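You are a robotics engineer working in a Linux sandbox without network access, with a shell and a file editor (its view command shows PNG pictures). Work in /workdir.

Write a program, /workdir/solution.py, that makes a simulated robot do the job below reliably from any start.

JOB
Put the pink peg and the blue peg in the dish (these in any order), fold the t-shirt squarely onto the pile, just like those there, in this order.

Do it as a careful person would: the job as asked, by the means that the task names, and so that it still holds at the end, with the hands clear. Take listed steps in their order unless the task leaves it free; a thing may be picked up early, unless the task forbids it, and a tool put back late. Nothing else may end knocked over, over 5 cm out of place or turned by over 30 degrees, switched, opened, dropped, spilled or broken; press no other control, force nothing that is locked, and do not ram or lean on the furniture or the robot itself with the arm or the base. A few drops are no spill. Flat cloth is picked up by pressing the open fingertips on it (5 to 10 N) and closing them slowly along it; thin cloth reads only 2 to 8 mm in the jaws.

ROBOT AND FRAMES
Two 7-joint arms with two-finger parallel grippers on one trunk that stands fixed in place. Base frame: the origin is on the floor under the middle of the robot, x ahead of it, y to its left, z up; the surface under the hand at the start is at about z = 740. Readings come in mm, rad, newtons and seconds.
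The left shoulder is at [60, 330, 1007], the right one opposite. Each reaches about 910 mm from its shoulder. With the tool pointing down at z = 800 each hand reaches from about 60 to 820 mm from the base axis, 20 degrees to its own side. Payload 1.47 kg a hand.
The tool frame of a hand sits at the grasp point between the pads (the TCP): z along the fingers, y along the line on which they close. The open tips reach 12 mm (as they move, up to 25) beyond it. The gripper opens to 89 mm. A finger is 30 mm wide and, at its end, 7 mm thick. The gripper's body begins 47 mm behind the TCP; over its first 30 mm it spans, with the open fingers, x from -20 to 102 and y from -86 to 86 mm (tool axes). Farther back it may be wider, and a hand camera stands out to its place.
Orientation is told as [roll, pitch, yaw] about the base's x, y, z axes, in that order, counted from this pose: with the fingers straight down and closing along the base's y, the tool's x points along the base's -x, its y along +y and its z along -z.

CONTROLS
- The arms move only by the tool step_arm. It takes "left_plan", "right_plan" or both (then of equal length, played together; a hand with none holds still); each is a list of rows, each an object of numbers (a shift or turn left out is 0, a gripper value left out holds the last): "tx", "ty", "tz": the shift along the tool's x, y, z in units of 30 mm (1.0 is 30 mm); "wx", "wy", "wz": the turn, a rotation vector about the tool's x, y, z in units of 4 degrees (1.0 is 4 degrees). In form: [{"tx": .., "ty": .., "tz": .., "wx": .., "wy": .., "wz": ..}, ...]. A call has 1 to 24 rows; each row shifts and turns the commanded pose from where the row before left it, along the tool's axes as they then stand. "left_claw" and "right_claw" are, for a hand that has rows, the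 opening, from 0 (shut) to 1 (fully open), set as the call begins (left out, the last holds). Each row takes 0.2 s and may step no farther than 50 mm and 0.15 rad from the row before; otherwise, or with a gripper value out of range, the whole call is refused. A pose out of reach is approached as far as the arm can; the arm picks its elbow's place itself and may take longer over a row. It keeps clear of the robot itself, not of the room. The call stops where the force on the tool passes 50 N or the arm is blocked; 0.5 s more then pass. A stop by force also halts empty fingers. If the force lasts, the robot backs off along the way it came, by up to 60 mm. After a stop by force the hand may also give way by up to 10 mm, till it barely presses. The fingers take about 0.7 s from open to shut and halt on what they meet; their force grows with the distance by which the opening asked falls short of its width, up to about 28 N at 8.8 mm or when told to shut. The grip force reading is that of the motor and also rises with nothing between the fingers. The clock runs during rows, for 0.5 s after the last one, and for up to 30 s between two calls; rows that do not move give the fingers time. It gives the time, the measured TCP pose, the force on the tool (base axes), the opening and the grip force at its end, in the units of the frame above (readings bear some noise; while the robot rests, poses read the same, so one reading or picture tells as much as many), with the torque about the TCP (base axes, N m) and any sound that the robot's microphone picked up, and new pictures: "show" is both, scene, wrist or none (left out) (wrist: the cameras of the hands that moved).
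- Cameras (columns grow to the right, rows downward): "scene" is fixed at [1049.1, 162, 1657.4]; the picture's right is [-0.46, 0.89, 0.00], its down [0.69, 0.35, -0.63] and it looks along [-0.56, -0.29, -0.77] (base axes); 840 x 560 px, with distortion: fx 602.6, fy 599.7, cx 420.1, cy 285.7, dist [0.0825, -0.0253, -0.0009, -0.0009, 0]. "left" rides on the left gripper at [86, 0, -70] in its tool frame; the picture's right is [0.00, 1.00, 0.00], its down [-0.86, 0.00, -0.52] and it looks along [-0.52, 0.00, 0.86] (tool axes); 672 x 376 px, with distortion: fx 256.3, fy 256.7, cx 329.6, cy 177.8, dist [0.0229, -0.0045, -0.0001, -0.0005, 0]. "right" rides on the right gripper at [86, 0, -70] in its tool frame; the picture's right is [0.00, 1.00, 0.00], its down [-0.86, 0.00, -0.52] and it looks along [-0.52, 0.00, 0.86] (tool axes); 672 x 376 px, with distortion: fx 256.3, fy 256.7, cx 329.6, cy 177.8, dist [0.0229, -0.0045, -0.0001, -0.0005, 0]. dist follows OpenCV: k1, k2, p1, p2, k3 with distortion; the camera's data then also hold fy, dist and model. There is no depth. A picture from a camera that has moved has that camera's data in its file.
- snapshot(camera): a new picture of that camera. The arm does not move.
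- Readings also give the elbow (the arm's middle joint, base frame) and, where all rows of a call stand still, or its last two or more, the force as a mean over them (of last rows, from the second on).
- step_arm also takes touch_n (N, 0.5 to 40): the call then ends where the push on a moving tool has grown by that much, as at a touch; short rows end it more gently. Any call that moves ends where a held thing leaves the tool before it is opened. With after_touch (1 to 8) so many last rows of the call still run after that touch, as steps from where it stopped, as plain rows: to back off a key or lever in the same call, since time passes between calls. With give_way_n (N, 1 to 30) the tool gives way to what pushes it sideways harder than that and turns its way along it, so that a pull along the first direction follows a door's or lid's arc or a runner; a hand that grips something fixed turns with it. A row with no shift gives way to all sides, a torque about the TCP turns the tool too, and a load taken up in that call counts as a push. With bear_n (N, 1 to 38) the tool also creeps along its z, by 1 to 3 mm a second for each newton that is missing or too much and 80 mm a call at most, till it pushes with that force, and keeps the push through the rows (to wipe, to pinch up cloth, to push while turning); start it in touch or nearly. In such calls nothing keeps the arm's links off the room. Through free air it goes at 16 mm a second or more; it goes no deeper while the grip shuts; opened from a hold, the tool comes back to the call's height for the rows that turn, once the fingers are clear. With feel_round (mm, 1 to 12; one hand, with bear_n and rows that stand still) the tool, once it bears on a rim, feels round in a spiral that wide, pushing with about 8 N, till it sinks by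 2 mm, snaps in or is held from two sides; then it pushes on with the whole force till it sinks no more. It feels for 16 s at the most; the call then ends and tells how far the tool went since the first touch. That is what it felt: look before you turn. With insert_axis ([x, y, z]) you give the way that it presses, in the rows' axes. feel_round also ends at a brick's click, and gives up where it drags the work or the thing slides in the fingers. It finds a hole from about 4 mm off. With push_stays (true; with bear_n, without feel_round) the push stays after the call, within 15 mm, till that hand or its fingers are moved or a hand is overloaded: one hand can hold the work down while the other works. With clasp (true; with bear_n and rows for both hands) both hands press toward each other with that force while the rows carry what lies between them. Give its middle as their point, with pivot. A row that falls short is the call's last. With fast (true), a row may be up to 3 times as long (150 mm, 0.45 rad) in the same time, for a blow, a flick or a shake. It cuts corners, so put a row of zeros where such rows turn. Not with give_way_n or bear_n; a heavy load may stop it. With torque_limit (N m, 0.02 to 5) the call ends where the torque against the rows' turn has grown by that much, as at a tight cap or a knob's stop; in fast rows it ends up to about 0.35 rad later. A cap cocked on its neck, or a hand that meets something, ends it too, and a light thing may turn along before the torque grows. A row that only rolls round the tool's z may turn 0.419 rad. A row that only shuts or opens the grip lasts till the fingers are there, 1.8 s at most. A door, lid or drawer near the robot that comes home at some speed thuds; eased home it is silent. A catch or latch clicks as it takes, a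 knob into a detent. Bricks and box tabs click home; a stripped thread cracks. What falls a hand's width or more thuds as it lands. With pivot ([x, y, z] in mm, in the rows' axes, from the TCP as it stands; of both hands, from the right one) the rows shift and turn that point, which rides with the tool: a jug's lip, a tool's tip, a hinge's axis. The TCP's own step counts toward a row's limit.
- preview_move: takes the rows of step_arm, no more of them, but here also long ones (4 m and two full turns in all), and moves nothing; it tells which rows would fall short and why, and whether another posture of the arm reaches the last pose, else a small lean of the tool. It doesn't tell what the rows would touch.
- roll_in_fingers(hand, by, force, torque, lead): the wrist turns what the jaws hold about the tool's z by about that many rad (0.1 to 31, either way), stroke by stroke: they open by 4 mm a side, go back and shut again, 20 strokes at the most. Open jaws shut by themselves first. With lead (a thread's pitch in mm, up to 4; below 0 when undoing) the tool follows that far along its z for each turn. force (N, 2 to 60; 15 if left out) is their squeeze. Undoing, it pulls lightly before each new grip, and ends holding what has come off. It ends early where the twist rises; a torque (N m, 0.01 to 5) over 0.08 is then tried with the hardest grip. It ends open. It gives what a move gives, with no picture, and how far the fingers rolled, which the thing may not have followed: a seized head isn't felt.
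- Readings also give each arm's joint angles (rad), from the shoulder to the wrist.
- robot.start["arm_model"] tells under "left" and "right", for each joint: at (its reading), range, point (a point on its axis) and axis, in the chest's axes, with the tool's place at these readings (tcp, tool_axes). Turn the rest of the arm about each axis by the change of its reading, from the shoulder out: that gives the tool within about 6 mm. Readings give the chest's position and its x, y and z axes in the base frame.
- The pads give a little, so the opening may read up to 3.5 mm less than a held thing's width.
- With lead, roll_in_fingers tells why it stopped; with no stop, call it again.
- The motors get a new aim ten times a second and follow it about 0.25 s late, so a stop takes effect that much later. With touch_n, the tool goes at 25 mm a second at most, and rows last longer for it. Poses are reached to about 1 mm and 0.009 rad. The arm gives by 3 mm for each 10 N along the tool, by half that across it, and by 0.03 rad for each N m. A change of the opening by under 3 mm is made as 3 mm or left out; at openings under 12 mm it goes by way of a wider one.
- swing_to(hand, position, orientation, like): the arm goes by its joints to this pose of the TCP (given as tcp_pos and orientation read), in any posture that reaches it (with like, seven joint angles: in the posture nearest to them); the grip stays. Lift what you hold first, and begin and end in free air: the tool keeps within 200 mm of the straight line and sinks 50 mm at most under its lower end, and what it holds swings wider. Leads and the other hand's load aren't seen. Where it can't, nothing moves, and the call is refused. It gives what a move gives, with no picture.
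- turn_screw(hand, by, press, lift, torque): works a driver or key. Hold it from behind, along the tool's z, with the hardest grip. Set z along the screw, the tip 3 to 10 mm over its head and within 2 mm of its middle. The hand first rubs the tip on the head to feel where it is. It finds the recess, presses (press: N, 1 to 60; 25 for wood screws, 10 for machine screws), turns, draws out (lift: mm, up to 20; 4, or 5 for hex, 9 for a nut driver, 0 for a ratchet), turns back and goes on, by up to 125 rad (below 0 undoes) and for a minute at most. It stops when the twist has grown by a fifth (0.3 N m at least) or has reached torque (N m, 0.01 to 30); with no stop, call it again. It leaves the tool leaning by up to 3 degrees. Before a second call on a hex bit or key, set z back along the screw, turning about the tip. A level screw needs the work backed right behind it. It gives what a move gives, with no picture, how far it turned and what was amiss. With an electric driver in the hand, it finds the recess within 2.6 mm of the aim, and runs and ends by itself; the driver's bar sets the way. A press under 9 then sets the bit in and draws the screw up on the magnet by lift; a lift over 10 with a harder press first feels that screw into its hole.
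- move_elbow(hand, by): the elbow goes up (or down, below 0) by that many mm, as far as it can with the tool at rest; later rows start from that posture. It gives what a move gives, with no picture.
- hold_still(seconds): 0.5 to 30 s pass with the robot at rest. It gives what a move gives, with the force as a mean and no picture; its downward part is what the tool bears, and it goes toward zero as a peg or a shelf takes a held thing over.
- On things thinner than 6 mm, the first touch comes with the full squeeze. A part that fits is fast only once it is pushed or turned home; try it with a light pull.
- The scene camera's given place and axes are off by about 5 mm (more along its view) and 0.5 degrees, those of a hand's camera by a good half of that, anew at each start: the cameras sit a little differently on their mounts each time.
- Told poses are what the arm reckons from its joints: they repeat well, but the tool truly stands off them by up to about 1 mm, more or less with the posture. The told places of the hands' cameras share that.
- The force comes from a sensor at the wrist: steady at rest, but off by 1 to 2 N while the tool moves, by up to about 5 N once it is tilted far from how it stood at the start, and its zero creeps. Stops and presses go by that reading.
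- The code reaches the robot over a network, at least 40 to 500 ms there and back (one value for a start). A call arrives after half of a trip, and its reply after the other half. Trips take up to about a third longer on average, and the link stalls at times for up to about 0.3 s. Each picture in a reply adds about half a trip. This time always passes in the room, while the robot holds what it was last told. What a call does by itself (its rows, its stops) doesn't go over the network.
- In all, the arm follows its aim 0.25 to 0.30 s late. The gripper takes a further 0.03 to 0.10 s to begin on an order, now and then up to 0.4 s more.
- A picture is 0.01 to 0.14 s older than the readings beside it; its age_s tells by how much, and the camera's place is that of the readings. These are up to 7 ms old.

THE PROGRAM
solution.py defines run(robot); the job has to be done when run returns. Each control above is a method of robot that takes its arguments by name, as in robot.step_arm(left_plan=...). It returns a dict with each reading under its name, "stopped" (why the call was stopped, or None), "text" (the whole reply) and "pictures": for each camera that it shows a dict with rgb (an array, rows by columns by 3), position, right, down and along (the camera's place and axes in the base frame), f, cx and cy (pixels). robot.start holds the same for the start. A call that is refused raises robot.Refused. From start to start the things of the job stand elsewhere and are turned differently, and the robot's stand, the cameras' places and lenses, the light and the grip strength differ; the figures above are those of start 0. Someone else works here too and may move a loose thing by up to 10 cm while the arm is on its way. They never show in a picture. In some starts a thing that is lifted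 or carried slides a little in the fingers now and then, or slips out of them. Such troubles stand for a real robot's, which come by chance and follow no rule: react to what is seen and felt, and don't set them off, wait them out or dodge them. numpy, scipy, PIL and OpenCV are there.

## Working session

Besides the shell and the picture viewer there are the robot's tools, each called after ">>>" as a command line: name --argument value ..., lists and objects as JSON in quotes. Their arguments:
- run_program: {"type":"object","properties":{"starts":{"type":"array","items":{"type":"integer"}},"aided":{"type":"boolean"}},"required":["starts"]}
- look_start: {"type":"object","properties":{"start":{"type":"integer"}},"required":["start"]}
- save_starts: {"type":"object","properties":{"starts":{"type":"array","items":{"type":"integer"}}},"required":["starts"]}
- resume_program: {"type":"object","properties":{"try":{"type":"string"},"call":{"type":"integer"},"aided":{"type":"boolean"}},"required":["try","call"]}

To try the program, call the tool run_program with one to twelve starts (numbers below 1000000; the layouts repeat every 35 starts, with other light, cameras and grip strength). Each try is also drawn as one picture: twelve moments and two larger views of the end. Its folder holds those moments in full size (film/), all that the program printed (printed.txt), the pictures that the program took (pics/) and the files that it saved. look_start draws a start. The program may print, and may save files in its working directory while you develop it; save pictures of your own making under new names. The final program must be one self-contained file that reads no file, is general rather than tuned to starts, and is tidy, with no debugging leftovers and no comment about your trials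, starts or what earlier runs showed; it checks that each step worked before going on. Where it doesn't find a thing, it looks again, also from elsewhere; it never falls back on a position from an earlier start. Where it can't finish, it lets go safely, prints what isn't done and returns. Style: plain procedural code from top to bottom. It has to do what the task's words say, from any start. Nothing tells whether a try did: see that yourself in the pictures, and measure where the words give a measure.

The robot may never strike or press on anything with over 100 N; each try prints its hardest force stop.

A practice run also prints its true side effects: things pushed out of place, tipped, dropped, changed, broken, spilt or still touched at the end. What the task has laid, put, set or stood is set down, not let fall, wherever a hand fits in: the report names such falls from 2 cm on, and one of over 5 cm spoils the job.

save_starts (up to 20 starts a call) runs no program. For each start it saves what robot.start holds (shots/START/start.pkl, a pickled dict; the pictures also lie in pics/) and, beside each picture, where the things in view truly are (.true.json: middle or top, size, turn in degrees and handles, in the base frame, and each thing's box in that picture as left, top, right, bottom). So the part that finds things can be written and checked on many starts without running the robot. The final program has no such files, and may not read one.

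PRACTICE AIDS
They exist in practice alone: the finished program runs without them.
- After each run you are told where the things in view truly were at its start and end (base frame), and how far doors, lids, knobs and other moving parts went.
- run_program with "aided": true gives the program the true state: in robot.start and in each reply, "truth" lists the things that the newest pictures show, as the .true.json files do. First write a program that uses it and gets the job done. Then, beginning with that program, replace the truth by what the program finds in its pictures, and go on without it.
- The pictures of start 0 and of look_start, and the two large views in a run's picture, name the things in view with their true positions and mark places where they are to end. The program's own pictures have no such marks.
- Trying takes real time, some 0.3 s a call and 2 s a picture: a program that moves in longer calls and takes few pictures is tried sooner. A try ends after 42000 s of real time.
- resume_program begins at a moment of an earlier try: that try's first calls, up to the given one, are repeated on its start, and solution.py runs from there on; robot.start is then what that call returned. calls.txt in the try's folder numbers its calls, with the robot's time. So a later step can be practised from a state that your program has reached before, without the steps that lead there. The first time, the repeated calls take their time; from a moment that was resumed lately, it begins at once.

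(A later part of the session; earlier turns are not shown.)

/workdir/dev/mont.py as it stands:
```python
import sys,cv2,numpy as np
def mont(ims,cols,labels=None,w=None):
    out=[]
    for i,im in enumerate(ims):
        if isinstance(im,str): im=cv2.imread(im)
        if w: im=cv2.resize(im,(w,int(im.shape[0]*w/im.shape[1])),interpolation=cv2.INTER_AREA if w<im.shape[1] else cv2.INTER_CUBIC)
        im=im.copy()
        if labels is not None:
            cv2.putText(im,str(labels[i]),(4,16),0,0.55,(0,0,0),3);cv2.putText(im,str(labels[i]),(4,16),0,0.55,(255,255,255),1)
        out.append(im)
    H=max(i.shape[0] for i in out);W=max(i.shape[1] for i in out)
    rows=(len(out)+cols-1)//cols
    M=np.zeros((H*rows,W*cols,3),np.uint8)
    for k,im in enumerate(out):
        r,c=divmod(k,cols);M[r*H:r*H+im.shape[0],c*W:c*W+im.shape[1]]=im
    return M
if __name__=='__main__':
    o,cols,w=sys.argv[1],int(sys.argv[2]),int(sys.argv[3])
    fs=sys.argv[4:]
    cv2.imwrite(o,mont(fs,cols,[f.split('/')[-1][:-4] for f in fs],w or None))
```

View /workdir/viz/a.jpg

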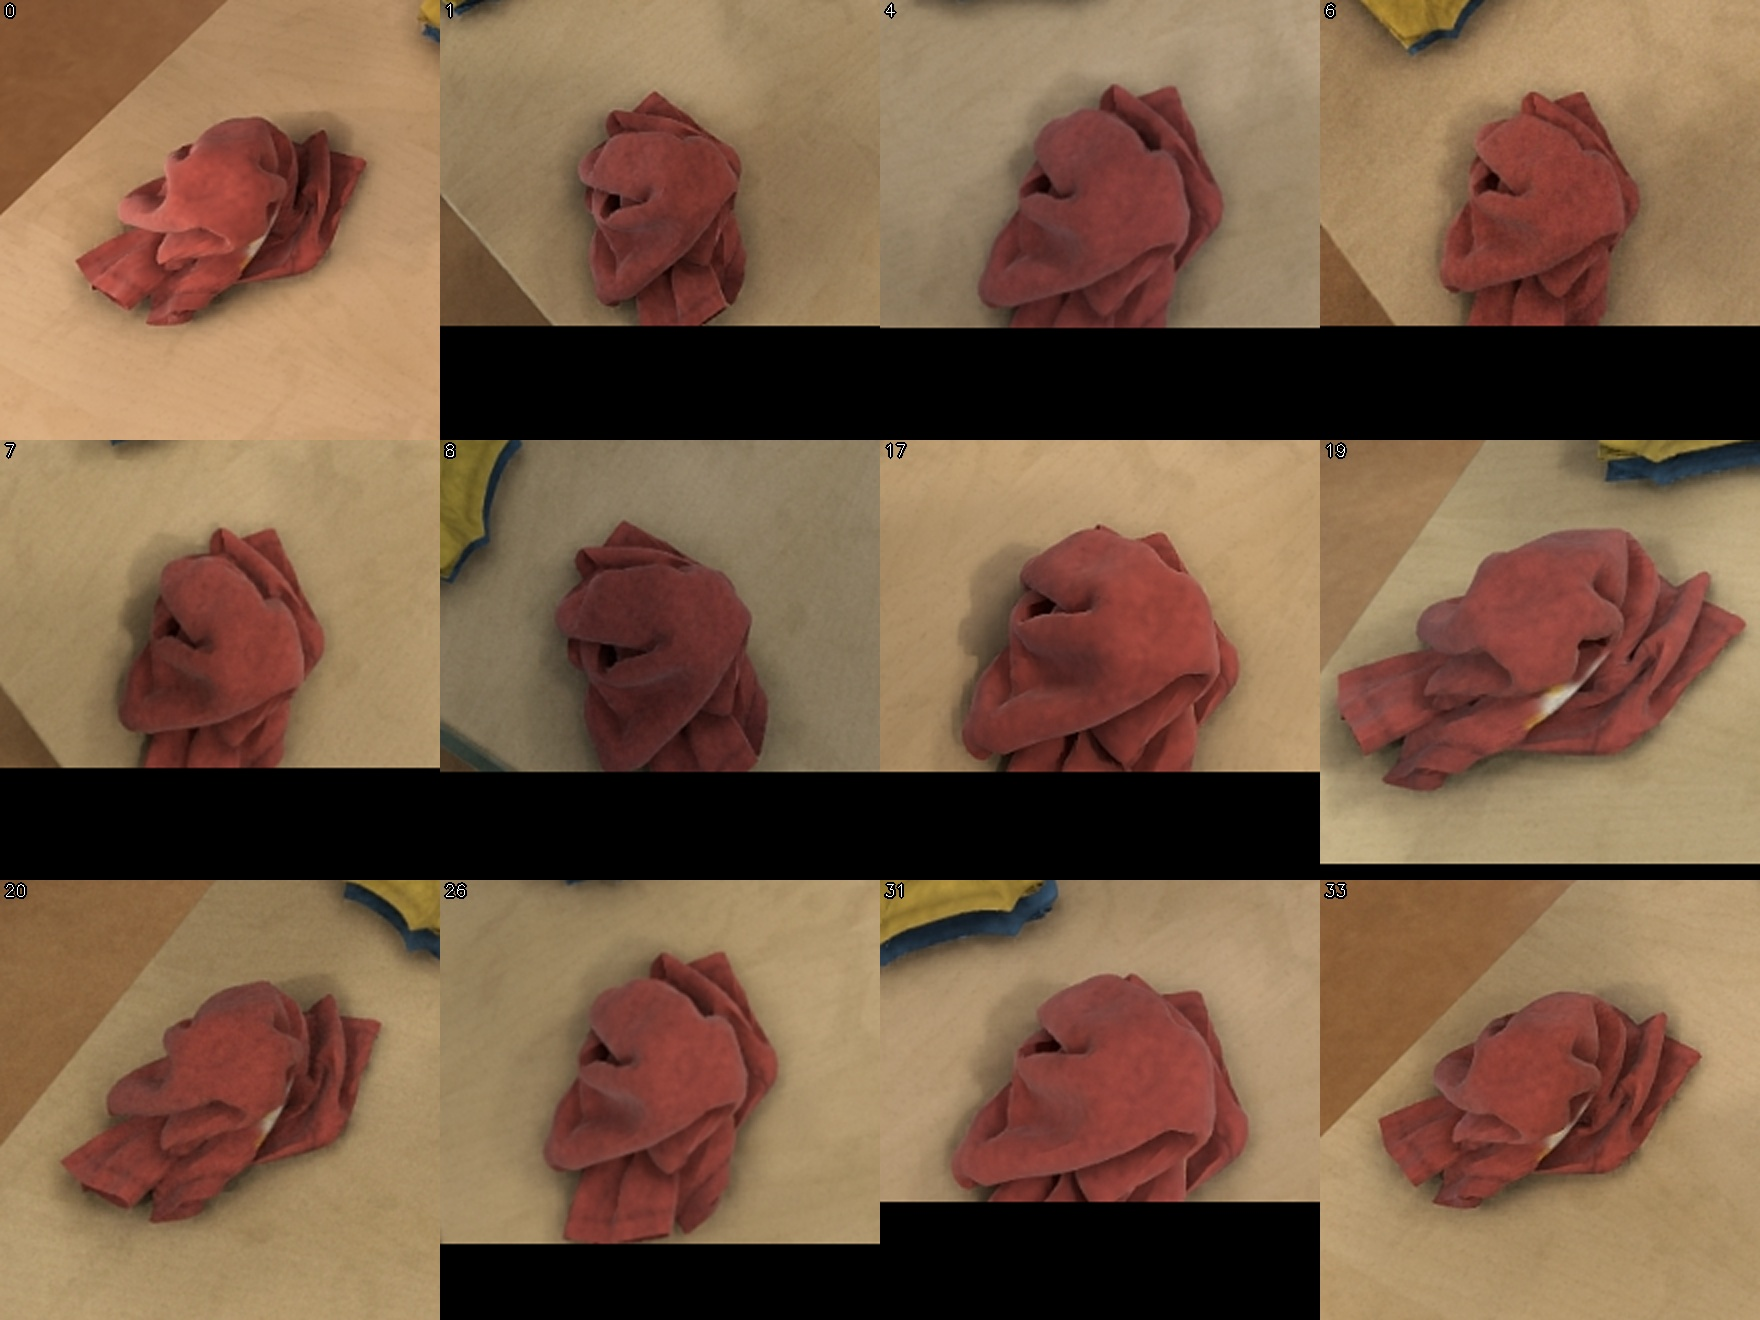

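View /workdir/viz/b.jpg

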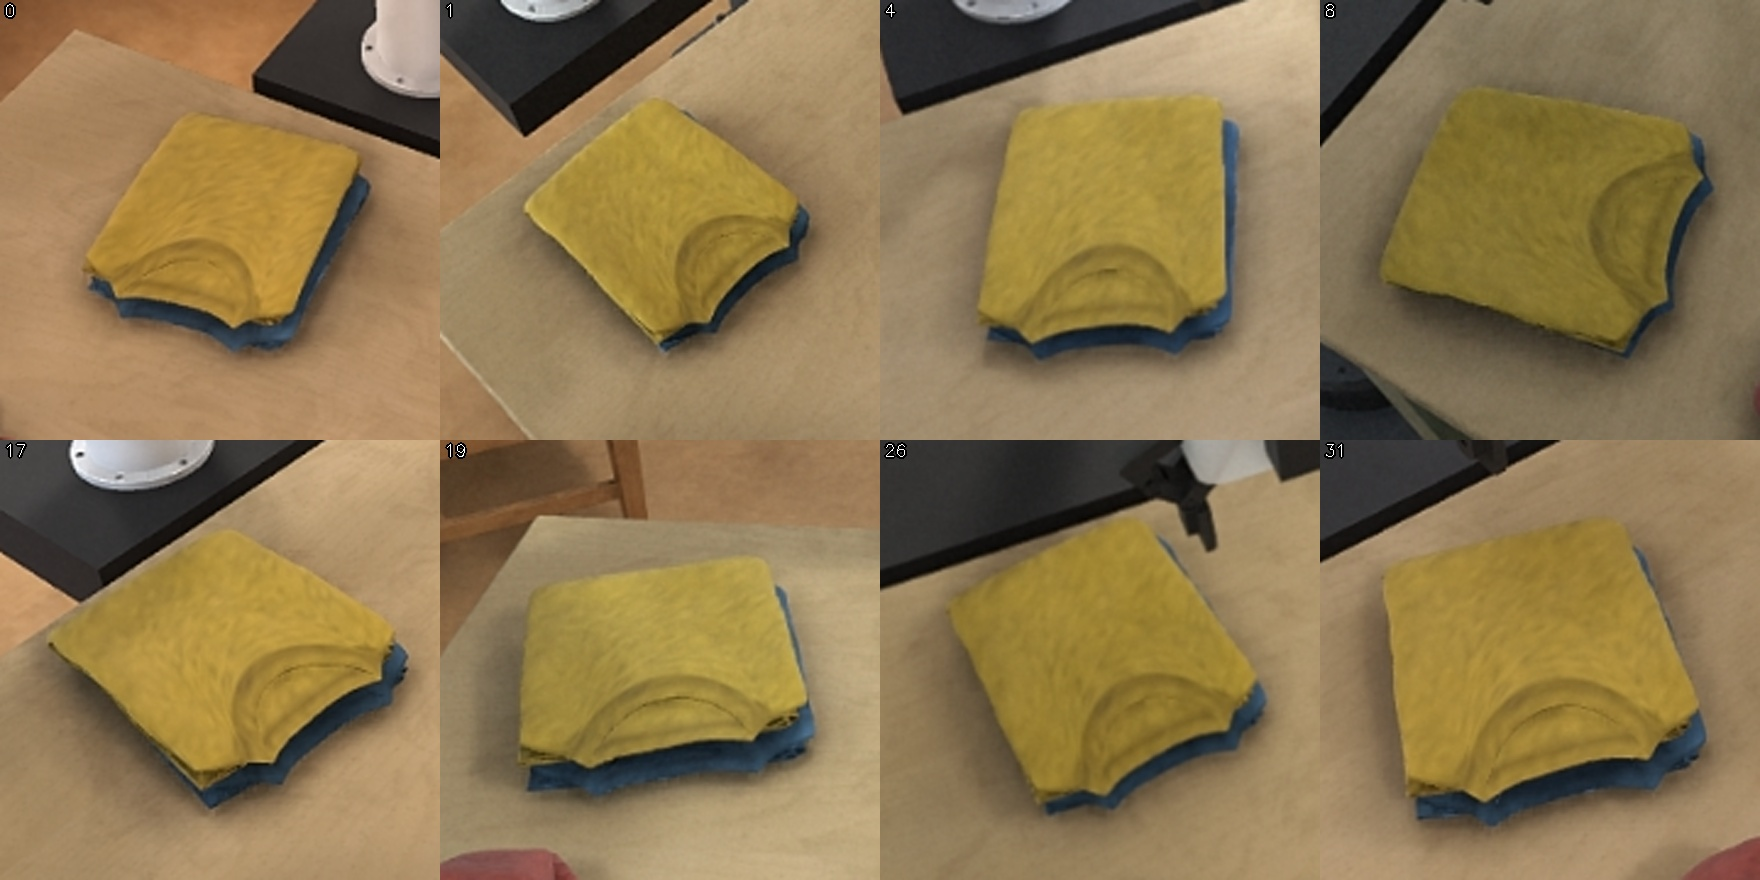

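```bash
cd /workdir; python3 -c "
import json,numpy as np,pickle
for i in range(35):
    T={}
    for c in ['left','right','scene']:
        for t in json.load(open(f'shots/{i}/pics/000_{c}.true.json'))['things']: T[t['name']]=t
    d=pickle.load(open(f'shots/{i}/start.pkl','rb'))
    print(i,[(T[k]['centre'][:2],T[k]['yaw']) if k in T else None for k in ['pink peg','blue peg','dish']],T['line dish']['top'],len(T),d['pictures']['scene']['position'].astype(int),int(d['pictures']['scene']['f']),[int(x) for x in d['left_tcp_pos']],[int(x) for x in d['right_tcp_pos']],np.round(d['left_orientation'],1),np.round(d['right_orientation'],1))
"
cat > dev/geo.py <<'EOF'
import numpy as np,cv2,json
def proj(cam,P):
    P=np.asarray(P,float);D=P-np.asarray(cam['position'])
    z=D@np.asarray(cam['along']);x=(D@np.asarray(cam['right']))/z;y=(D@np.asarray(cam['down']))/z
    k1,k2,p1,p2,k3=cam.get('dist',[0]*5);r2=x*x+y*y;g=1+r2*(k1+r2*(k2+r2*k3))
    xd=x*g+2*p1*x*y+p2*(r2+2*x*x);yd=y*g+p1*(r2+2*y*y)+2*p2*x*y
    u=cam['cx']+cam['f']*xd;v=cam['cy']+cam.get('fy',cam['f'])*yd
    bad=(z<=1)|(r2>2.8)
    return np.where(bad,-1e4,u),np.where(bad,-1e4,v)
def ortho(cam,z=740,xr=(100,1100),yr=(-850,850),s=2.0):
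    xs=np.arange(xr[1],xr[0],-s);ys=np.arange(yr[1],yr[0],-s)
    X,Y=np.meshgrid(xs,ys,indexing='ij')
    u,v=proj(cam,np.stack([X,Y,np.full_like(X,z)],-1))
    return cv2.remap(cam['rgb'],u.astype('f4'),v.astype('f4'),cv2.INTER_CUBIC)
def load(p):
    c=json.load(open(p[:-4]+'.json'));c['rgb']=cv2.imread(p)[...,::-1].copy();return c
def grid(im,xr=(100,1100),yr=(-850,850),s=2.0,step=100):
    im=im.copy()
    for x in range(int(np.ceil(xr[0]/step)*step),int(xr[1])+1,step):
        r=int((xr[1]-x)/s);im[r:r+1,::6]=255;cv2.putText(im,str(x),(0,r),0,0.35,(255,255,255),1)
    for y in range(int(np.ceil(yr[0]/step)*step),int(yr[1])+1,step):
        c=int((yr[1]-y)/s);im[::6,c:c+1]=255;cv2.putText(im,str(y),(c,im.shape[0]-3),0,0.35,(255,255,255),1)
    return im
EOF
python3 -c "
import sys;sys.path.insert(0,'dev')
from mont import *
from geo import *
import pickle
r=[0,1,3,4,6,8,14,17,19,25,29,31]
ims=[grid(ortho(pickle.load(open(f'shots/{i}/start.pkl','rb'))['pictures']['scene'],xr=(0,1100),yr=(-900,1000),s=3),xr=(0,1100),yr=(-900,1000),s=3,step=200)[...,::-1] for i in r]
cv2.imwrite('viz/a.jpg',mont(ims,3,r))
"
```

```text
0 [([292.0, 283.0], -133.0), ([343.0, 235.0], -133.0), ([521.0, 309.0], -58.0)] [521.0, 309.0, 744.0] 8 [1049  162 1657] 602 [447, 117, 1023] [362, -149, 1108] [0. 0. 0.] [ 0. -0.  0.]
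1 [([412.0, 266.0], 39.0), ([368.0, 321.0], 39.0), ([581.0, 273.0], -75.0)] [581.0, 273.0, 744.0] 8 [1039 -695 1997] 599 [380, 94, 1063] [422, -188, 1059] [0. 0. 0.] [ 0. -0.  0.]
2 [([363.0, 238.0], 170.0), ([350.0, 170.0], 170.0), ([559.0, 244.0], -65.0)] [559.0, 244.0, 744.0] 8 [ 785  864 1769] 744 [446, 121, 1020] [414, -207, 1035] [0. 0. 0.] [ 0.  0. -0.]
3 [([293.0, 204.0], -101.0), ([361.0, 191.0], -101.0), ([533.0, 175.0], -61.0)] [533.0, 175.0, 744.0] 8 [ 652  657 1421] 560 [453, 92, 1049] [365, -284, 1094] [0. 0. 0.] [ 0. -0.  0.]
4 [([306.0, 341.0], -177.0), ([310.0, 271.0], -177.0), None] [520.0, 401.0, 744.0] 7 [ 997 -339 1630] 538 [349, 177, 1112] [423, -186, 1036] [0. 0. 0.] [0. 0. 0.]
5 [([375.0, 213.0], 64.0), ([312.0, 243.0], 64.0), ([553.0, 301.0], -69.0)] [553.0, 301.0, 744.0] 8 [1027  579 1942] 754 [428, 173, 1056] [358, -156, 1110] [ 0. -0. -0.] [0. 0. 0.]
6 [([323.0, 598.0], -108.0), ([390.0, 576.0], -108.0), None] [539.0, 518.0, 744.0] 7 [ 865 -370 1673] 462 [204, 703, 1097] [462, 18, 1067] [ 0. -0.  0.] [ 0. -0.  0.]
7 [([349.0, 325.0], -32.0), ([386.0, 384.0], -32.0), None] [574.0, 369.0, 744.0] 7 [ 877 -520 1684] 462 [364, 144, 1082] [428, -176, 1053] [0. 0. 0.] [0. 0. 0.]
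8 [([322.0, 750.0], -61.0), ([383.0, 784.0], -61.0), None] [526.0, 791.0, 744.0] 6 [ 729 -243 1705] 510 [355, 499, 1113] [387, 56, 1099] [ 0. -0.  0.] [0. 0. 0.]
9 [([340.0, 196.0], 135.0), ([291.0, 146.0], 135.0), ([536.0, 128.0], -94.0)] [536.0, 128.0, 744.0] 8 [ 701  344 1722] 585 [390, 28, 1078] [380, -263, 1071] [0. 0. 0.] [ 0. -0.  0.]
10 [([299.0, 188.0], -61.0), ([360.0, 222.0], -61.0), ([531.0, 236.0], -104.0)] [531.0, 236.0, 744.0] 8 [ 856  203 1755] 583 [378, 99, 1105] [386, -254, 1086] [0. 0. 0.] [0. 0. 0.]
11 [([279.0, 207.0], -103.0), ([348.0, 192.0], -103.0), ([527.0, 271.0], -80.0)] [527.0, 271.0, 744.0] 8 [1017  314 1588] 616 [455, 81, 1024] [393, -244, 1112] [0. 0. 0.] [ 0. -0.  0.]
12 [([416.0, 350.0], 31.0), ([380.0, 410.0], 31.0), ([609.0, 297.0], -103.0)] [609.0, 297.0, 744.0] 8 [ 969  462 1602] 593 [431, 254, 1064] [431, -167, 1069] [0. 0. 0.] [ 0. -0.  0.]
13 [([338.0, 220.0], -9.0), ([349.0, 290.0], -9.0), ([540.0, 284.0], -118.0)] [540.0, 284.0, 744.0] 8 [ 877  945 1694] 754 [427, 176, 1042] [583, -322, 1006] [ 0.  0. -0.] [ 0. -0. -0.]
14 [([273.0, 164.0], -114.0), ([337.0, 135.0], -114.0), ([487.0, 82.0], -98.0)] [487.0, 82.0, 744.0] 8 [ 661  513 1578] 605 [388, 46, 1056] [419, -389, 1059] [0. 0. 0.] [ 0. -0. -0.]
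15 [([383.0, 315.0], 3.0), ([380.0, 385.0], 3.0), ([565.0, 262.0], -111.0)] [565.0, 262.0, 744.0] 8 [ 672  759 1437] 576 [462, 221, 1014] [436, -156, 1046] [0. 0. 0.] [-0. -0. -0.]
16 [([335.0, 284.0], 29.0), ([301.0, 345.0], 29.0), ([489.0, 312.0], -82.0)] [489.0, 312.0, 744.0] 8 [ 656  661 1541] 534 [424, 184, 1050] [369, -131, 1084] [0. 0. 0.] [0. 0. 0.]
17 [([335.0, 261.0], 120.0), ([274.0, 227.0], 120.0), ([546.0, 217.0], -64.0)] [546.0, 217.0, 744.0] 8 [ 910 -867 1440] 522 [459, 56, 1002] [403, -228, 1037] [0. 0. 0.] [ 0. -0. -0.]
18 [([382.0, 270.0], 8.0), ([372.0, 339.0], 8.0), ([566.0, 234.0], -117.0)] [566.0, 234.0, 744.0] 8 [ 830  470 1644] 591 [377, 104, 1102] [412, -209, 1051] [0. 0. 0.] [-0.  0.  0.]
19 [([332.0, 116.0], -17.0), ([353.0, 183.0], -17.0), ([557.0, 101.0], -79.0)] [557.0, 101.0, 744.0] 8 [1264 -248 1405] 630 [386, 64, 1097] [348, -304, 1099] [-0.  0.  0.] [0. 0. 0.]
20 [([398.0, 335.0], 83.0), ([329.0, 344.0], 83.0), ([579.0, 305.0], -94.0)] [579.0, 305.0, 744.0] 8 [1185   45 1551] 585 [446, 214, 1067] [358, -156, 1085] [0. 0. 0.] [0. 0. 0.]
21 [([329.0, 339.0], -96.0), ([398.0, 331.0], -96.0), ([551.0, 272.0], -68.0)] [551.0, 272.0, 744.0] 8 [ 678  728 1495] 567 [434, 159, 1065] [423, -187, 1067] [0. 0. 0.] [0. 0. 0.]
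22 [([380.0, 180.0], 92.0), ([310.0, 178.0], 92.0), ([520.0, 275.0], -97.0)] [520.0, 275.0, 744.0] 8 [1187  230 1479] 600 [444, 131, 1030] [449, -244, 1077] [0. 0. 0.] [ 0.  0. -0.]
23 [([290.0, 409.0], -162.0), ([312.0, 343.0], -162.0), ([544.0, 271.0], -106.0)] [544.0, 271.0, 744.0] 8 [1153  758 1697] 754 [357, 160, 1107] [372, -122, 1101] [0. 0. 0.] [-0.  0.  0.]
24 [([267.0, 218.0], -89.0), ([337.0, 219.0], -89.0), ([457.0, 294.0], 96.0)] [457.0, 294.0, 744.0] 8 [1194  215 1434] 607 [379, 97, 1079] [349, -177, 1111] [0. 0. 0.] [0. 0. 0.]
25 [([319.0, 397.0], -96.0), ([388.0, 389.0], -96.0), ([551.0, 416.0], -69.0)] [551.0, 416.0, 744.0] 8 [ 705  986 1777] 672 [438, 358, 1085] [389, -44, 1079] [-0. -0.  0.] [0. 0. 0.]
26 [([376.0, 519.0], 36.0), ([335.0, 576.0], 36.0), ([547.0, 572.0], -76.0)] [547.0, 572.0, 744.0] 8 [ 937 -127 1710] 579 [416, 445, 1089] [462, 9, 1068] [0. 0. 0.] [0. 0. 0.]
27 [([310.0, 332.0], -44.0), ([359.0, 382.0], -44.0), ([511.0, 389.0], -93.0)] [511.0, 389.0, 744.0] 8 [1068  180 1607] 576 [421, 193, 1039] [449, -110, 1013] [0. 0. 0.] [0. 0. 0.]
28 [([332.0, 333.0], 79.0), ([263.0, 347.0], 79.0), None] [494.0, 419.0, 744.0] 7 [ 645  750 1566] 487 [346, 182, 1112] [452, -98, 1004] [0. 0. 0.] [ 0. -0.  0.]
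29 [([355.0, 514.0], -20.0), ([380.0, 580.0], -20.0), None] [608.0, 588.0, 744.0] 7 [ 747  878 1609] 499 [204, 703, 1035] [460, 39, 1022] [0. 0. 0.] [0. 0. 0.]
30 [([327.0, 242.0], -61.0), ([388.0, 276.0], -61.0), ([561.0, 275.0], -113.0)] [561.0, 275.0, 744.0] 8 [1212  550 1812] 754 [365, 140, 1093] [483, -226, 1003] [0. 0. 0.] [ 0.  0. -0.]
31 [([295.0, 736.0], -85.0), ([365.0, 743.0], -85.0), None] [521.0, 771.0, 744.0] 7 [ 978 -267 1500] 603 [365, 490, 1112] [460, 48, 1029] [ 0.  0. -0.] [0. 0. 0.]
32 [([347.0, 149.0], -83.0), ([416.0, 158.0], -83.0), ([561.0, 186.0], -79.0)] [561.0, 186.0, 744.0] 8 [1011   81 1709] 600 [383, 77, 1058] [417, -312, 1087] [0. 0. 0.] [0. 0. 0.]
33 [([279.0, 323.0], -116.0), ([342.0, 293.0], -116.0), ([490.0, 335.0], -95.0)] [490.0, 335.0, 744.0] 8 [1014  204 1657] 625 [426, 179, 1054] [371, -125, 1093] [0. 0. 0.] [0. 0. 0.]
34 [([399.0, 519.0], 17.0), ([379.0, 586.0], 17.0), None] [579.0, 490.0, 744.0] 7 [ 912  757 1633] 553 [236, 689, 1053] [550, -50, 1045] [-0. -0.  0.] [0. 0. 0.]
```

View /workdir/viz/a.jpg

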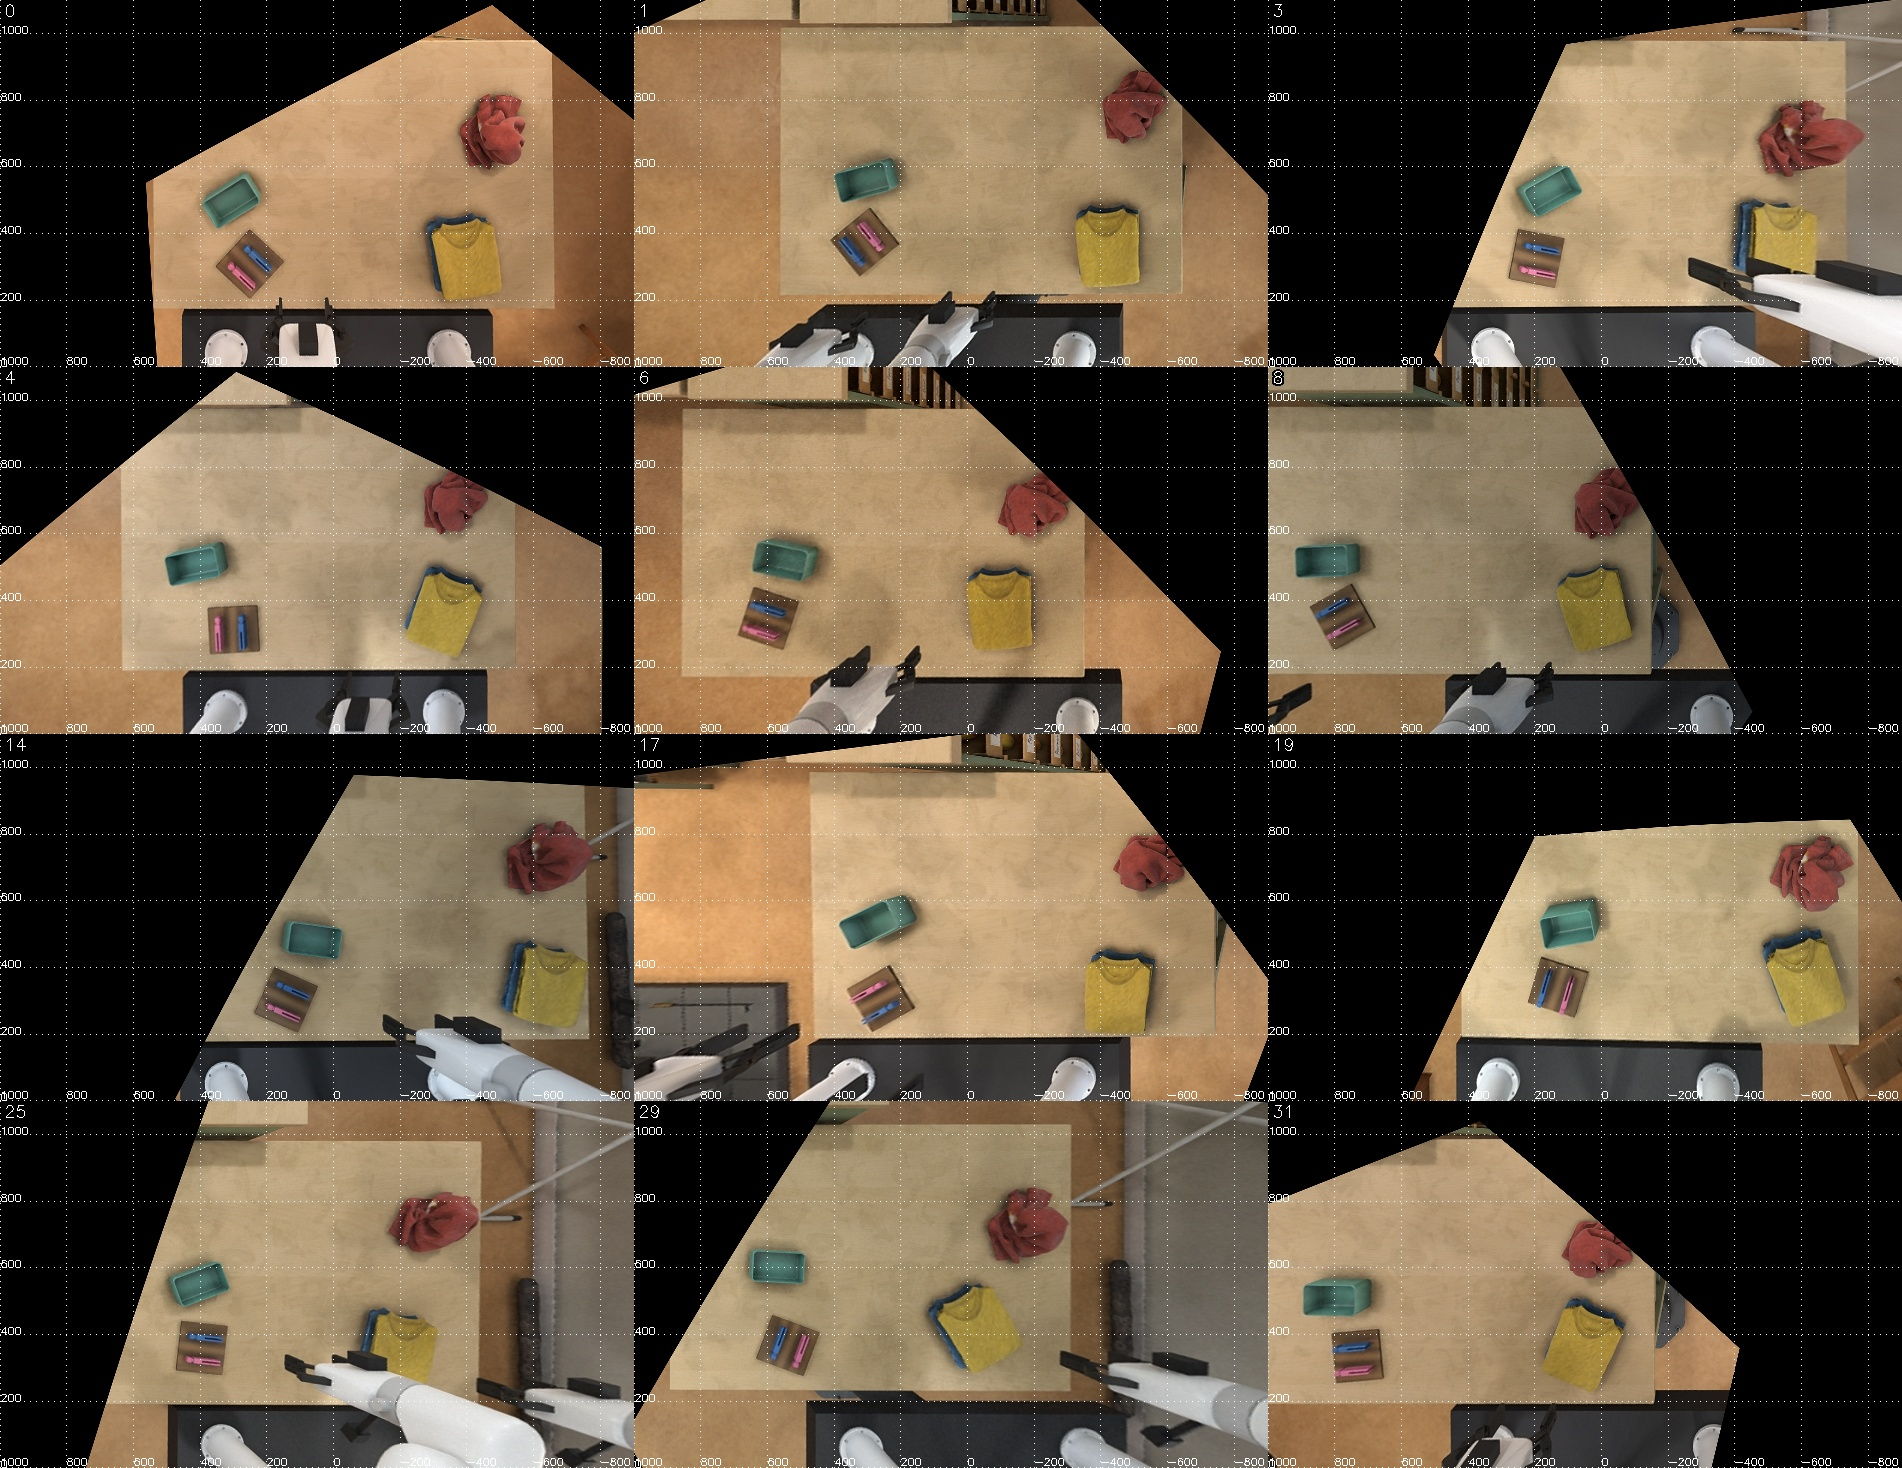

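```bash
cd /workdir; cat > dev/lib0.py <<'EOF'
import time, numpy as np, cv2
from scipy.spatial.transform import Rotation as Rot
R0=np.diag([-1.,1.,-1.])
S={}
def init(robot):
    S['robot']=robot; S['r']=robot.start; S['t0']=time.time()
def call(name,**k):
    t=time.time()
    r=getattr(S['robot'],name)(**k)
    if 'left_tcp_pos' in r: S['r']=r
    S['dt']=time.time()-t
    return r
def pose(h):
    r=S['r']
    return np.array(r[h+'_tcp_pos'],float), Rot.from_euler('xyz',r[h+'_orientation']).as_matrix()@R0
def ori(yaw=0,tilt=0,toward=0):
    """yaw about z (deg), then fingers lean by tilt toward the azimuth toward"""
    a=np.radians(toward)
    ax=np.array([np.sin(a),-np.cos(a),0])
    return Rot.from_rotvec(ax*np.radians(tilt)).as_matrix()@Rot.from_euler('z',yaw,degrees=True).as_matrix()@R0
def rows_of(p,R,path):
    out=[]
    for q,Q in path:
        t=R.T@(q-p)/30; w=Rot.from_matrix(R.T@Q).as_rotvec(degrees=True)/4
        out.append(dict(tx=float(t[0]),ty=float(t[1]),tz=float(t[2]),wx=float(w[0]),wy=float(w[1]),wz=float(w[2])))
        p,R=q,Q
    return out
def go(left=None,right=None,step=45,turn=0.14,hold=0,**k):
    """left/right: list of (pos,R or None) waypoints, same count"""
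    W={h:w for h,w in (('left',left),('right',right)) if w is not None}
    W={h:(w if isinstance(w,list) else [w]) for h,w in W.items()}
    cur={h:pose(h) for h in W}; path={h:[] for h in W}
    for i in range(len(next(iter(W.values())))):
        n=1; tg={}
        for h in W:
            q,Q=W[h][i]; q=cur[h][0] if q is None else np.array(q,float); Q=cur[h][1] if Q is None else Q
            w=Rot.from_matrix(cur[h][1].T@Q).as_rotvec(); tg[h]=(q,Q,w)
            n=max(n,int(np.ceil(np.linalg.norm(q-cur[h][0])/step)),int(np.ceil(np.linalg.norm(w)/turn)))
        for h in W:
            q,Q,w=tg[h]
            for j in range(1,n+1): path[h].append((cur[h][0]+(q-cur[h][0])*j/n, cur[h][1]@Rot.from_rotvec(w*j/n).as_matrix()))
            cur[h]=(q,Q)
    rows={h:rows_of(*pose(h),path[h])+[{'tx':0.0}]*hold for h in W}
    n=len(next(iter(rows.values()))); show=k.pop('show',None)
    for a in range(0,n,24):
        kk=dict(k)
        if show and a+24>=n: kk['show']=show
        r=call('step_arm',**{h+'_plan':rows[h][a:a+24] for h in W},**kk)
        if r['stopped']: break
    print('go t=%.1f real=%.1f'%(r['t'],S['dt']),*[f"{h} {r[h+'_tcp_pos']} err {np.linalg.norm(pose(h)[0]-cur[h][0]):.1f} F{r[h+'_wrist_force']} w {r[h+'_gripper_width']} g {r[h+'_gripper_force']}" for h in W],r['stopped'] or '')
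    return r
def truth(r=None):
    r=r or S['r']
    for t in r.get('truth',[]):
        if t['name']=='red t-shirt': print({k:v for k,v in t.items() if k not in('name','box')}); return t
EOF
cat > solution.py <<'EOF'
import sys; sys.path.insert(0,'/workdir/dev')
from lib0 import *
def run(robot):
    init(robot)
    print(type(robot.start.get('truth')))
    r=go(right=([560,-459,1000],ori(0)),left=([300,450,1100],None),show='both'); print(r['text'])
    r=go(right=([700,-459,950],ori(0,-25,0)),show='wrist')
    r=go(right=([640,-300,900],ori(-70,0,0)),show='wrist')
    r=go(right=([560,-459,860],ori(0,0,0)),show='wrist')
    r=go(right=[([714,-470,930],ori(0,0,0)),([714,-470,800],None)],show='both'); truth()
    r=go(right=(None,None),right_claw=0,hold=4,show='both'); truth()
    r=go(right=[([650,-400,1200],None),([550,-50,1250],None)],show='both'); truth()
    r=call('hold_still',seconds=2); print(r['text'],S['dt'])
    r=call('snapshot',camera='scene'); print(r['text'],S['dt'])
EOF
```

```text
(no output)
```

>>> run_program --starts '[0]' --aided true

```text
start 0: the program ran to its end; ended at 25 s after 9 calls; force stops 0; side effects: hen tee is still touched; picture: runs/003_start0/film.png
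truly, at the start (base frame, mm): pink peg middle [292.0, 283.0, 754.0], turned -133.0 degrees; line dish top [521.0, 309.0, 744.0], turned -58.0 degrees; blue peg middle [343.0, 235.0, 754.0], turned -133.0 degrees; red t-shirt middle [714.0, -459.0, 772.0], its own corners (two of the hem, then the upper outer ends) [[643.0, -495.0, 741.0], [706.0, -459.0, 741.0], [799.0, -530.0, 741.0], [633.0, -411.0, 741.0]], the middle of its top edge [800.0, -446.0, 745.0], 21% lying open; dish middle [521.0, 309.0, 760.0], turned -58.0 degrees; wooden mat middle [318.0, 259.0, 743.0], turned -133.0 degrees; folded yellow t-shirt middle [353.0, -369.0, 771.0], turned -82.0 degrees; folded blue t-shirt middle [364.0, -359.0, 750.0], turned -85.0 degrees
truly, at the end (base frame, mm): pink peg middle [292.0, 283.0, 754.0], turned -133.0 degrees; line dish top [521.0, 309.0, 744.0], turned -58.0 degrees; blue peg middle [343.0, 235.0, 754.0], turned -133.0 degrees; red t-shirt middle [651.0, -412.0, 1062.0], its own corners (two of the hem, then the upper outer ends) [[608.0, -459.0, 1017.0], [632.0, -406.0, 1047.0], [743.0, -448.0, 1015.0], [574.0, -453.0, 907.0]], the middle of its top edge [730.0, -394.0, 986.0], 13% lying open; wooden mat middle [318.0, 259.0, 743.0], turned -133.0 degrees; dish middle [521.0, 309.0, 760.0], turned -58.0 degrees
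rn about the tool's z of: [6.283, -0.349]
chest position: [-0.1, 0.0, 1007.0]
chest axes: [[1.0, 0.0, 0.0], [0.0, 1.0, 0.0], [0.0, 0.0, 1.0]]
go t=5.9 real=6.5 right [654.0, -461.0, 965.9] err 48.7 F[-0.6, 0.4, 0.5] w 88.7 g 0.1 
go t=8.8 real=7.5 right [640.0, -299.0, 900.3] err 1.0 F[-0.3, 0.0, 0.0] w 88.7 g 0.0 
go t=12.2 real=8.5 right [560.8, -458.2, 860.8] err 1.4 F[-0.1, 0.1, -0.1] w 88.7 g 0.1 
go t=14.7 real=19.7 right [714.6, -470.1, 799.5] err 0.8 F[0.0, -0.1, -0.1] w 88.7 g 0.2 
{'centre': [713.0, -458.0, 766.0], 'corners': [[600.0, -454.0, 744.0], [805.0, -548.0, 749.0], [824.0, -459.0, 742.0], [609.0, -397.0, 743.0]], 'top_z': 825.0, 'own_corners': [[643.0, -495.0, 741.0], [706.0, -459.0, 741.0], [799.0, -530.0, 741.0], [633.0, -411.0, 741.0]], 'lies_open': 0.21, 'neck': [800.0, -446.0, 745.0]}
go t=18.5 real=91.8 right [714.8, -469.8, 800.6] err 1.2 F[0.3, 0.0, 0.5] w 10.8 g 28.3 
{'centre': [712.0, -462.0, 764.0], 'corners': [[621.0, -501.0, 751.0], [805.0, -548.0, 750.0], [810.0, -437.0, 742.0], [608.0, -397.0, 743.0]], 'top_z': 830.0, 'own_corners': [[642.0, -496.0, 741.0], [707.0, -464.0, 741.0], [799.0, -530.0, 741.0], [632.0, -411.0, 741.0]], 'lies_open': 0.2, 'neck': [801.0, -447.0, 745.0]}
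go t=21.6 real=76.9 right [658.8, -408.7, 1138.2] err 391.2 F[-0.1, -0.3, -0.5] w 10.8 g 27.6 
{'centre': [651.0, -413.0, 1063.0], 'corners': [[579.0, -382.0, 956.0], [578.0, -487.0, 998.0], [755.0, -449.0, 1075.0], [765.0, -410.0, 1070.0]], 'top_z': 1168.0, 'own_corners': [[610.0, -460.0, 1017.0], [632.0, -407.0, 1047.0], [742.0, -450.0, 1015.0], [569.0, -456.0, 909.0]], 'lies_open': 0.13, 'neck': [730.0, -394.0, 985.0]}
t: 24.6
left_tcp_pos: [300.9, 449.4, 1100.4]
left_orientation: [0.0, 0.0, 0.0]
left_wrist_force: [0.0, 0.1, -0.2]
left_mean force: [0.02, 0.16, -0.12]
left_moment: [-0.02, -0.01, -0.01]
left_gripper_width: 88.7
left_gripper_force: 0.1
left_joint angles: [0.719, -1.011, -0.606, 2.211, -0.52, 1.815, -2.913]
left_elbow: [-89.9, 501.0, 1198.9]
right_tcp_pos: [659.2, -408.8, 1138.3]
right_orientation: [-0.008, -0.008, 0.001]
right_wrist_force: [-0.2, -0.3, -0.6]
right_mean force: [-0.18, -0.21, -0.66]
right_moment: [0.03, -0.03, 0.01]
right_gripper_width: 10.8
right_gripper_force: 27.9
right_joint angles: [2.761, -0.922, -1.662, 0.403, -1.215, 2.117, -3.049]
right_elbow: [299.0, -369.0, 1179.8]
chest position: [-0.1, 0.0, 1007.0]
chest axes: [[1.0, 0.0, 0.0], [0.0, 1.0, 0.0], [0.0, 0.0, 1.0]] 52.865471601486206
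taken 6.210773229598999
```

```bash
cd /workdir; ls -R runs | head -60; cat runs/003_start0/calls.txt | cut -c1-200; head -c 1500 runs/003_start0/printed.txt; top -bn1 | head -15
```

```text
runs:
003_start0

runs/003_start0:
calls.txt
film
film.png
pics
printed.txt
solution.py

runs/003_start0/film:
00_0s.png
01_3s.png
02_3s.png
03_9s.png
04_15s.png
05_15s.png
06_18s.png
07_18s.png
08_22s.png
09_25s.png
10_25s.png
11_25s.png

runs/003_start0/pics:
000_left.json
000_left.png
000_right.json
000_right.png
000_scene.json
000_scene.png
001_left.json
001_left.png
001_right.json
001_right.png
001_scene.json
001_scene.png
002_right.json
002_right.png
003_right.json
003_right.png
005_right.json
005_right.png
006_right.json
006_right.png
006_scene.json
006_scene.png
007_right.json
007_right.png
007_scene.json
007_scene.png
008_right.json
008_right.png
008_scene.json
008_scene.png
010_scene.json
010_scene.png
1 3.3 s step_arm
2 5.9 s step_arm
3 8.8 s step_arm
4 12.2 s step_arm
5 14.7 s step_arm
6 18.5 s step_arm
7 21.6 s step_arm
8 24.6 s hold_still
9 24.9 s snapshot
<class 'list'>
go t=3.3 real=8.5 left [300.9, 449.7, 1100.4] err 1.0 F[0.0, 0.0, 0.0] w 88.7 g 0.0 right [559.5, -458.2, 1001.0] err 1.4 F[0.0, -0.2, -0.2] w 88.7 g 0.0 
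t: 3.3
left_tcp_pos: [300.9, 449.7, 1100.4]
left_orientation: [0.0, 0.0, 0.0]
left_wrist_force: [0.0, 0.0, 0.0]
left_moment: [-0.01, 0.0, -0.01]
left_gripper_width: 88.7
left_gripper_force: 0.0
left_joint angles: [0.719, -1.011, -0.606, 2.211, -0.52, 1.815, -2.915]
left_elbow: [-89.9, 501.0, 1198.9]
right_tcp_pos: [559.5, -458.2, 1001.0]
right_orientation: [0.0, -0.002, 0.0]
right_wrist_force: [0.0, -0.2, -0.2]
right_moment: [0.03, -0.01, 0.0]
right_gripper_width: 88.7
right_gripper_force: 0.0
right_joint angles: [1.71, -0.513, -1.7, 1.758, -0.524, 1.342, -3.019]
right_elbow: [131.9, -471.0, 1258.8]
left joints allow a turn about the tool's z of: [1.047, -6.283]
right joints allow a turn about the tool's z of: [6.283, -0.349]
chest position: [-0.1, 0.0, 1007.0]
chest axes: [[1.0, 0.0, 0.0], [0.0, 1.0, 0.0], [0.0, 0.0, 1.0]]
go t=5.9 real=6.5 right [654.0, -461.0, 965.9] err 48.7 F[-0.6, 0.4, 0.5] w 88.7 g 0.1 
go t=8.8 real=7.5 right [640.0, -299.0, 900.3] err 1.0 F[-0.3, 0.0, 0.0] w 88.7 g 0.0 
go t=12.2 real=8.5 right [560.8, -458.2, 860.8] err 1.4 F[-0.1, 0.1, -0.1] w 88.7 g 0.1 
go t=14.7 real=19.7 right [714.6, -470.1, 799.5] err 0.8 F[0.0, -0.1, -0.1] w 88.7 g 0.2 
{'centre': [713.0, -458.0, 766.0], 'corners': [[600.0, -454.0, 744.0], [805.0, -548.0, 749.0], [824.0, -459.0, 742.0], [609.0, -397.0, 743.0top - 21:47:23 up 21 min,  0 users,  load average: 0.04, 0.03, 0.00
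Tasks: 80 total, 1 running, 79 sleep, 0 d-sleep, 0 stopped, 0 zombie
%Cpu(s):  0.0 us,  2.4 sy,  0.0 ni, 97.6 id,  0.0 wa,  0.0 hi,  0.0 si,  0.0 st 
MiB Mem :   3984.7 total,   3864.7 free,    209.2 used,     64.4 buff/cache     
MiB Swap:      0.0 total,      0.0 free,      0.0 used.   3775.6 avail Mem 

  PID USER      PR  NI    VIRT    RES    SHR S  %CPU  %MEM     TIME+ COMMAND
    1 root      10 -10   64748  12640   9984 S   0.0   0.3   0:05.40 process_a+
    2 root      20   0       0      0      0 S   0.0   0.0   0:00.00 kthreadd
    3 root      20   0       0      0      0 S   0.0   0.0   0:00.00 pool_work+
    4 root       0 -20       0      0      0 I   0.0   0.0   0:00.00 kworker/R+
    5 root       0 -20       0      0      0 I   0.0   0.0   0:00.00 kworker/R+
    6 root       0 -20       0      0      0 I   0.0   0.0   0:00.00 kworker/R+
    7 root       0 -20       0      0      0 I   0.0   0.0   0:00.00 kworker/R+
    8 root       0 -20       0      0      0 I   0.0   0.0   0:00.00 kworker/R+
```

View /workdir/runs/003_start0/film.png

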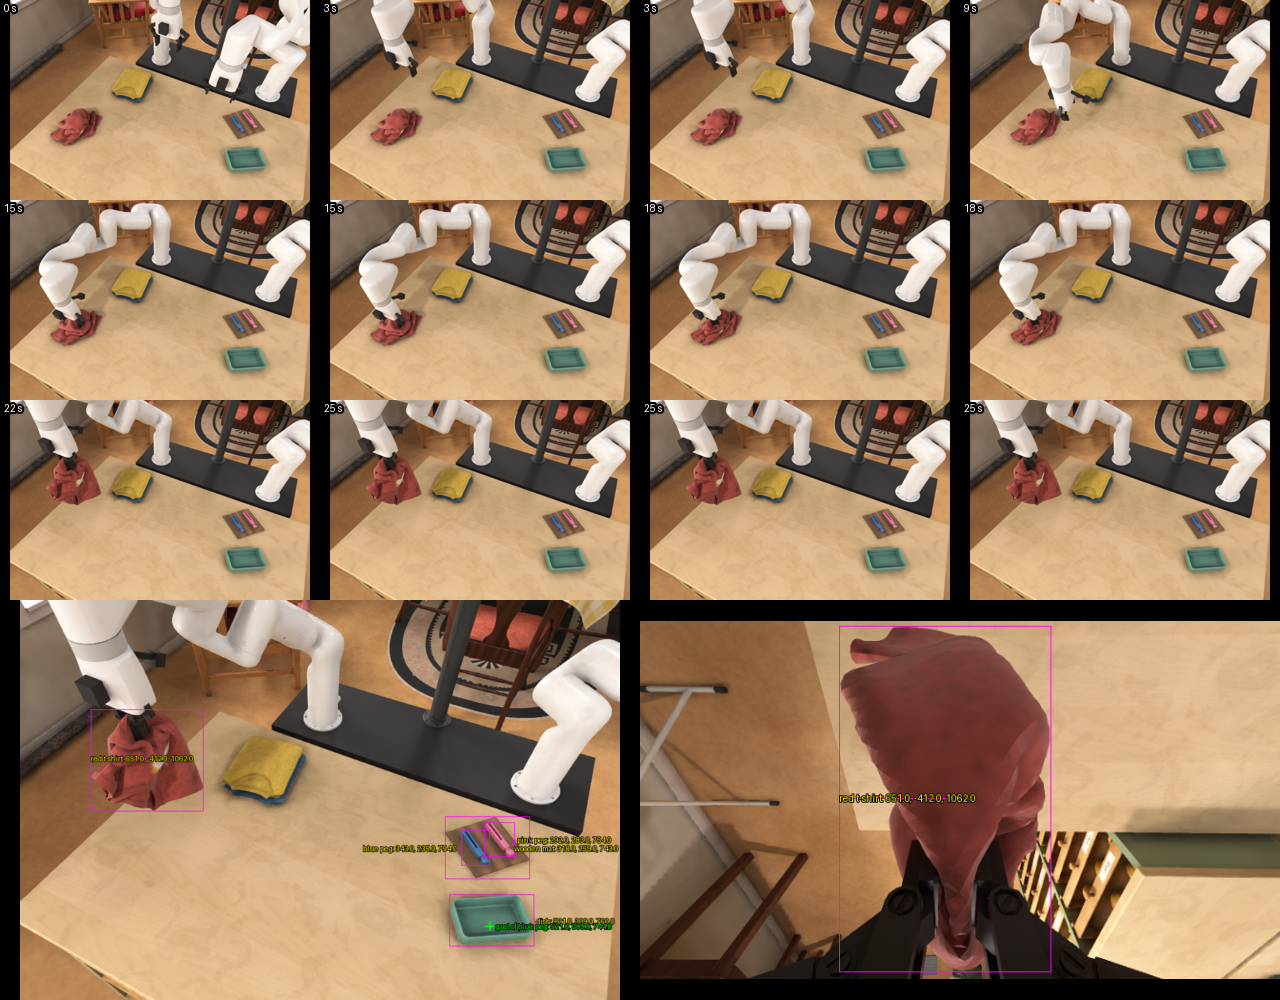

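```bash
cd /workdir; P=runs/003_start0/pics; python3 -c "
import sys;sys.path.insert(0,'dev')
from mont import *
from geo import *
P='$P'
ims=[cv2.imread(f'{P}/00{i}_right.png') for i in (1,2,3,5)]
ims=[cv2.resize(i,None,fx=1.4,fy=1.4,interpolation=cv2.INTER_CUBIC) for i in ims]
cv2.imwrite('viz/a.jpg',mont(ims,2))
"
```

```text
(no output)
```

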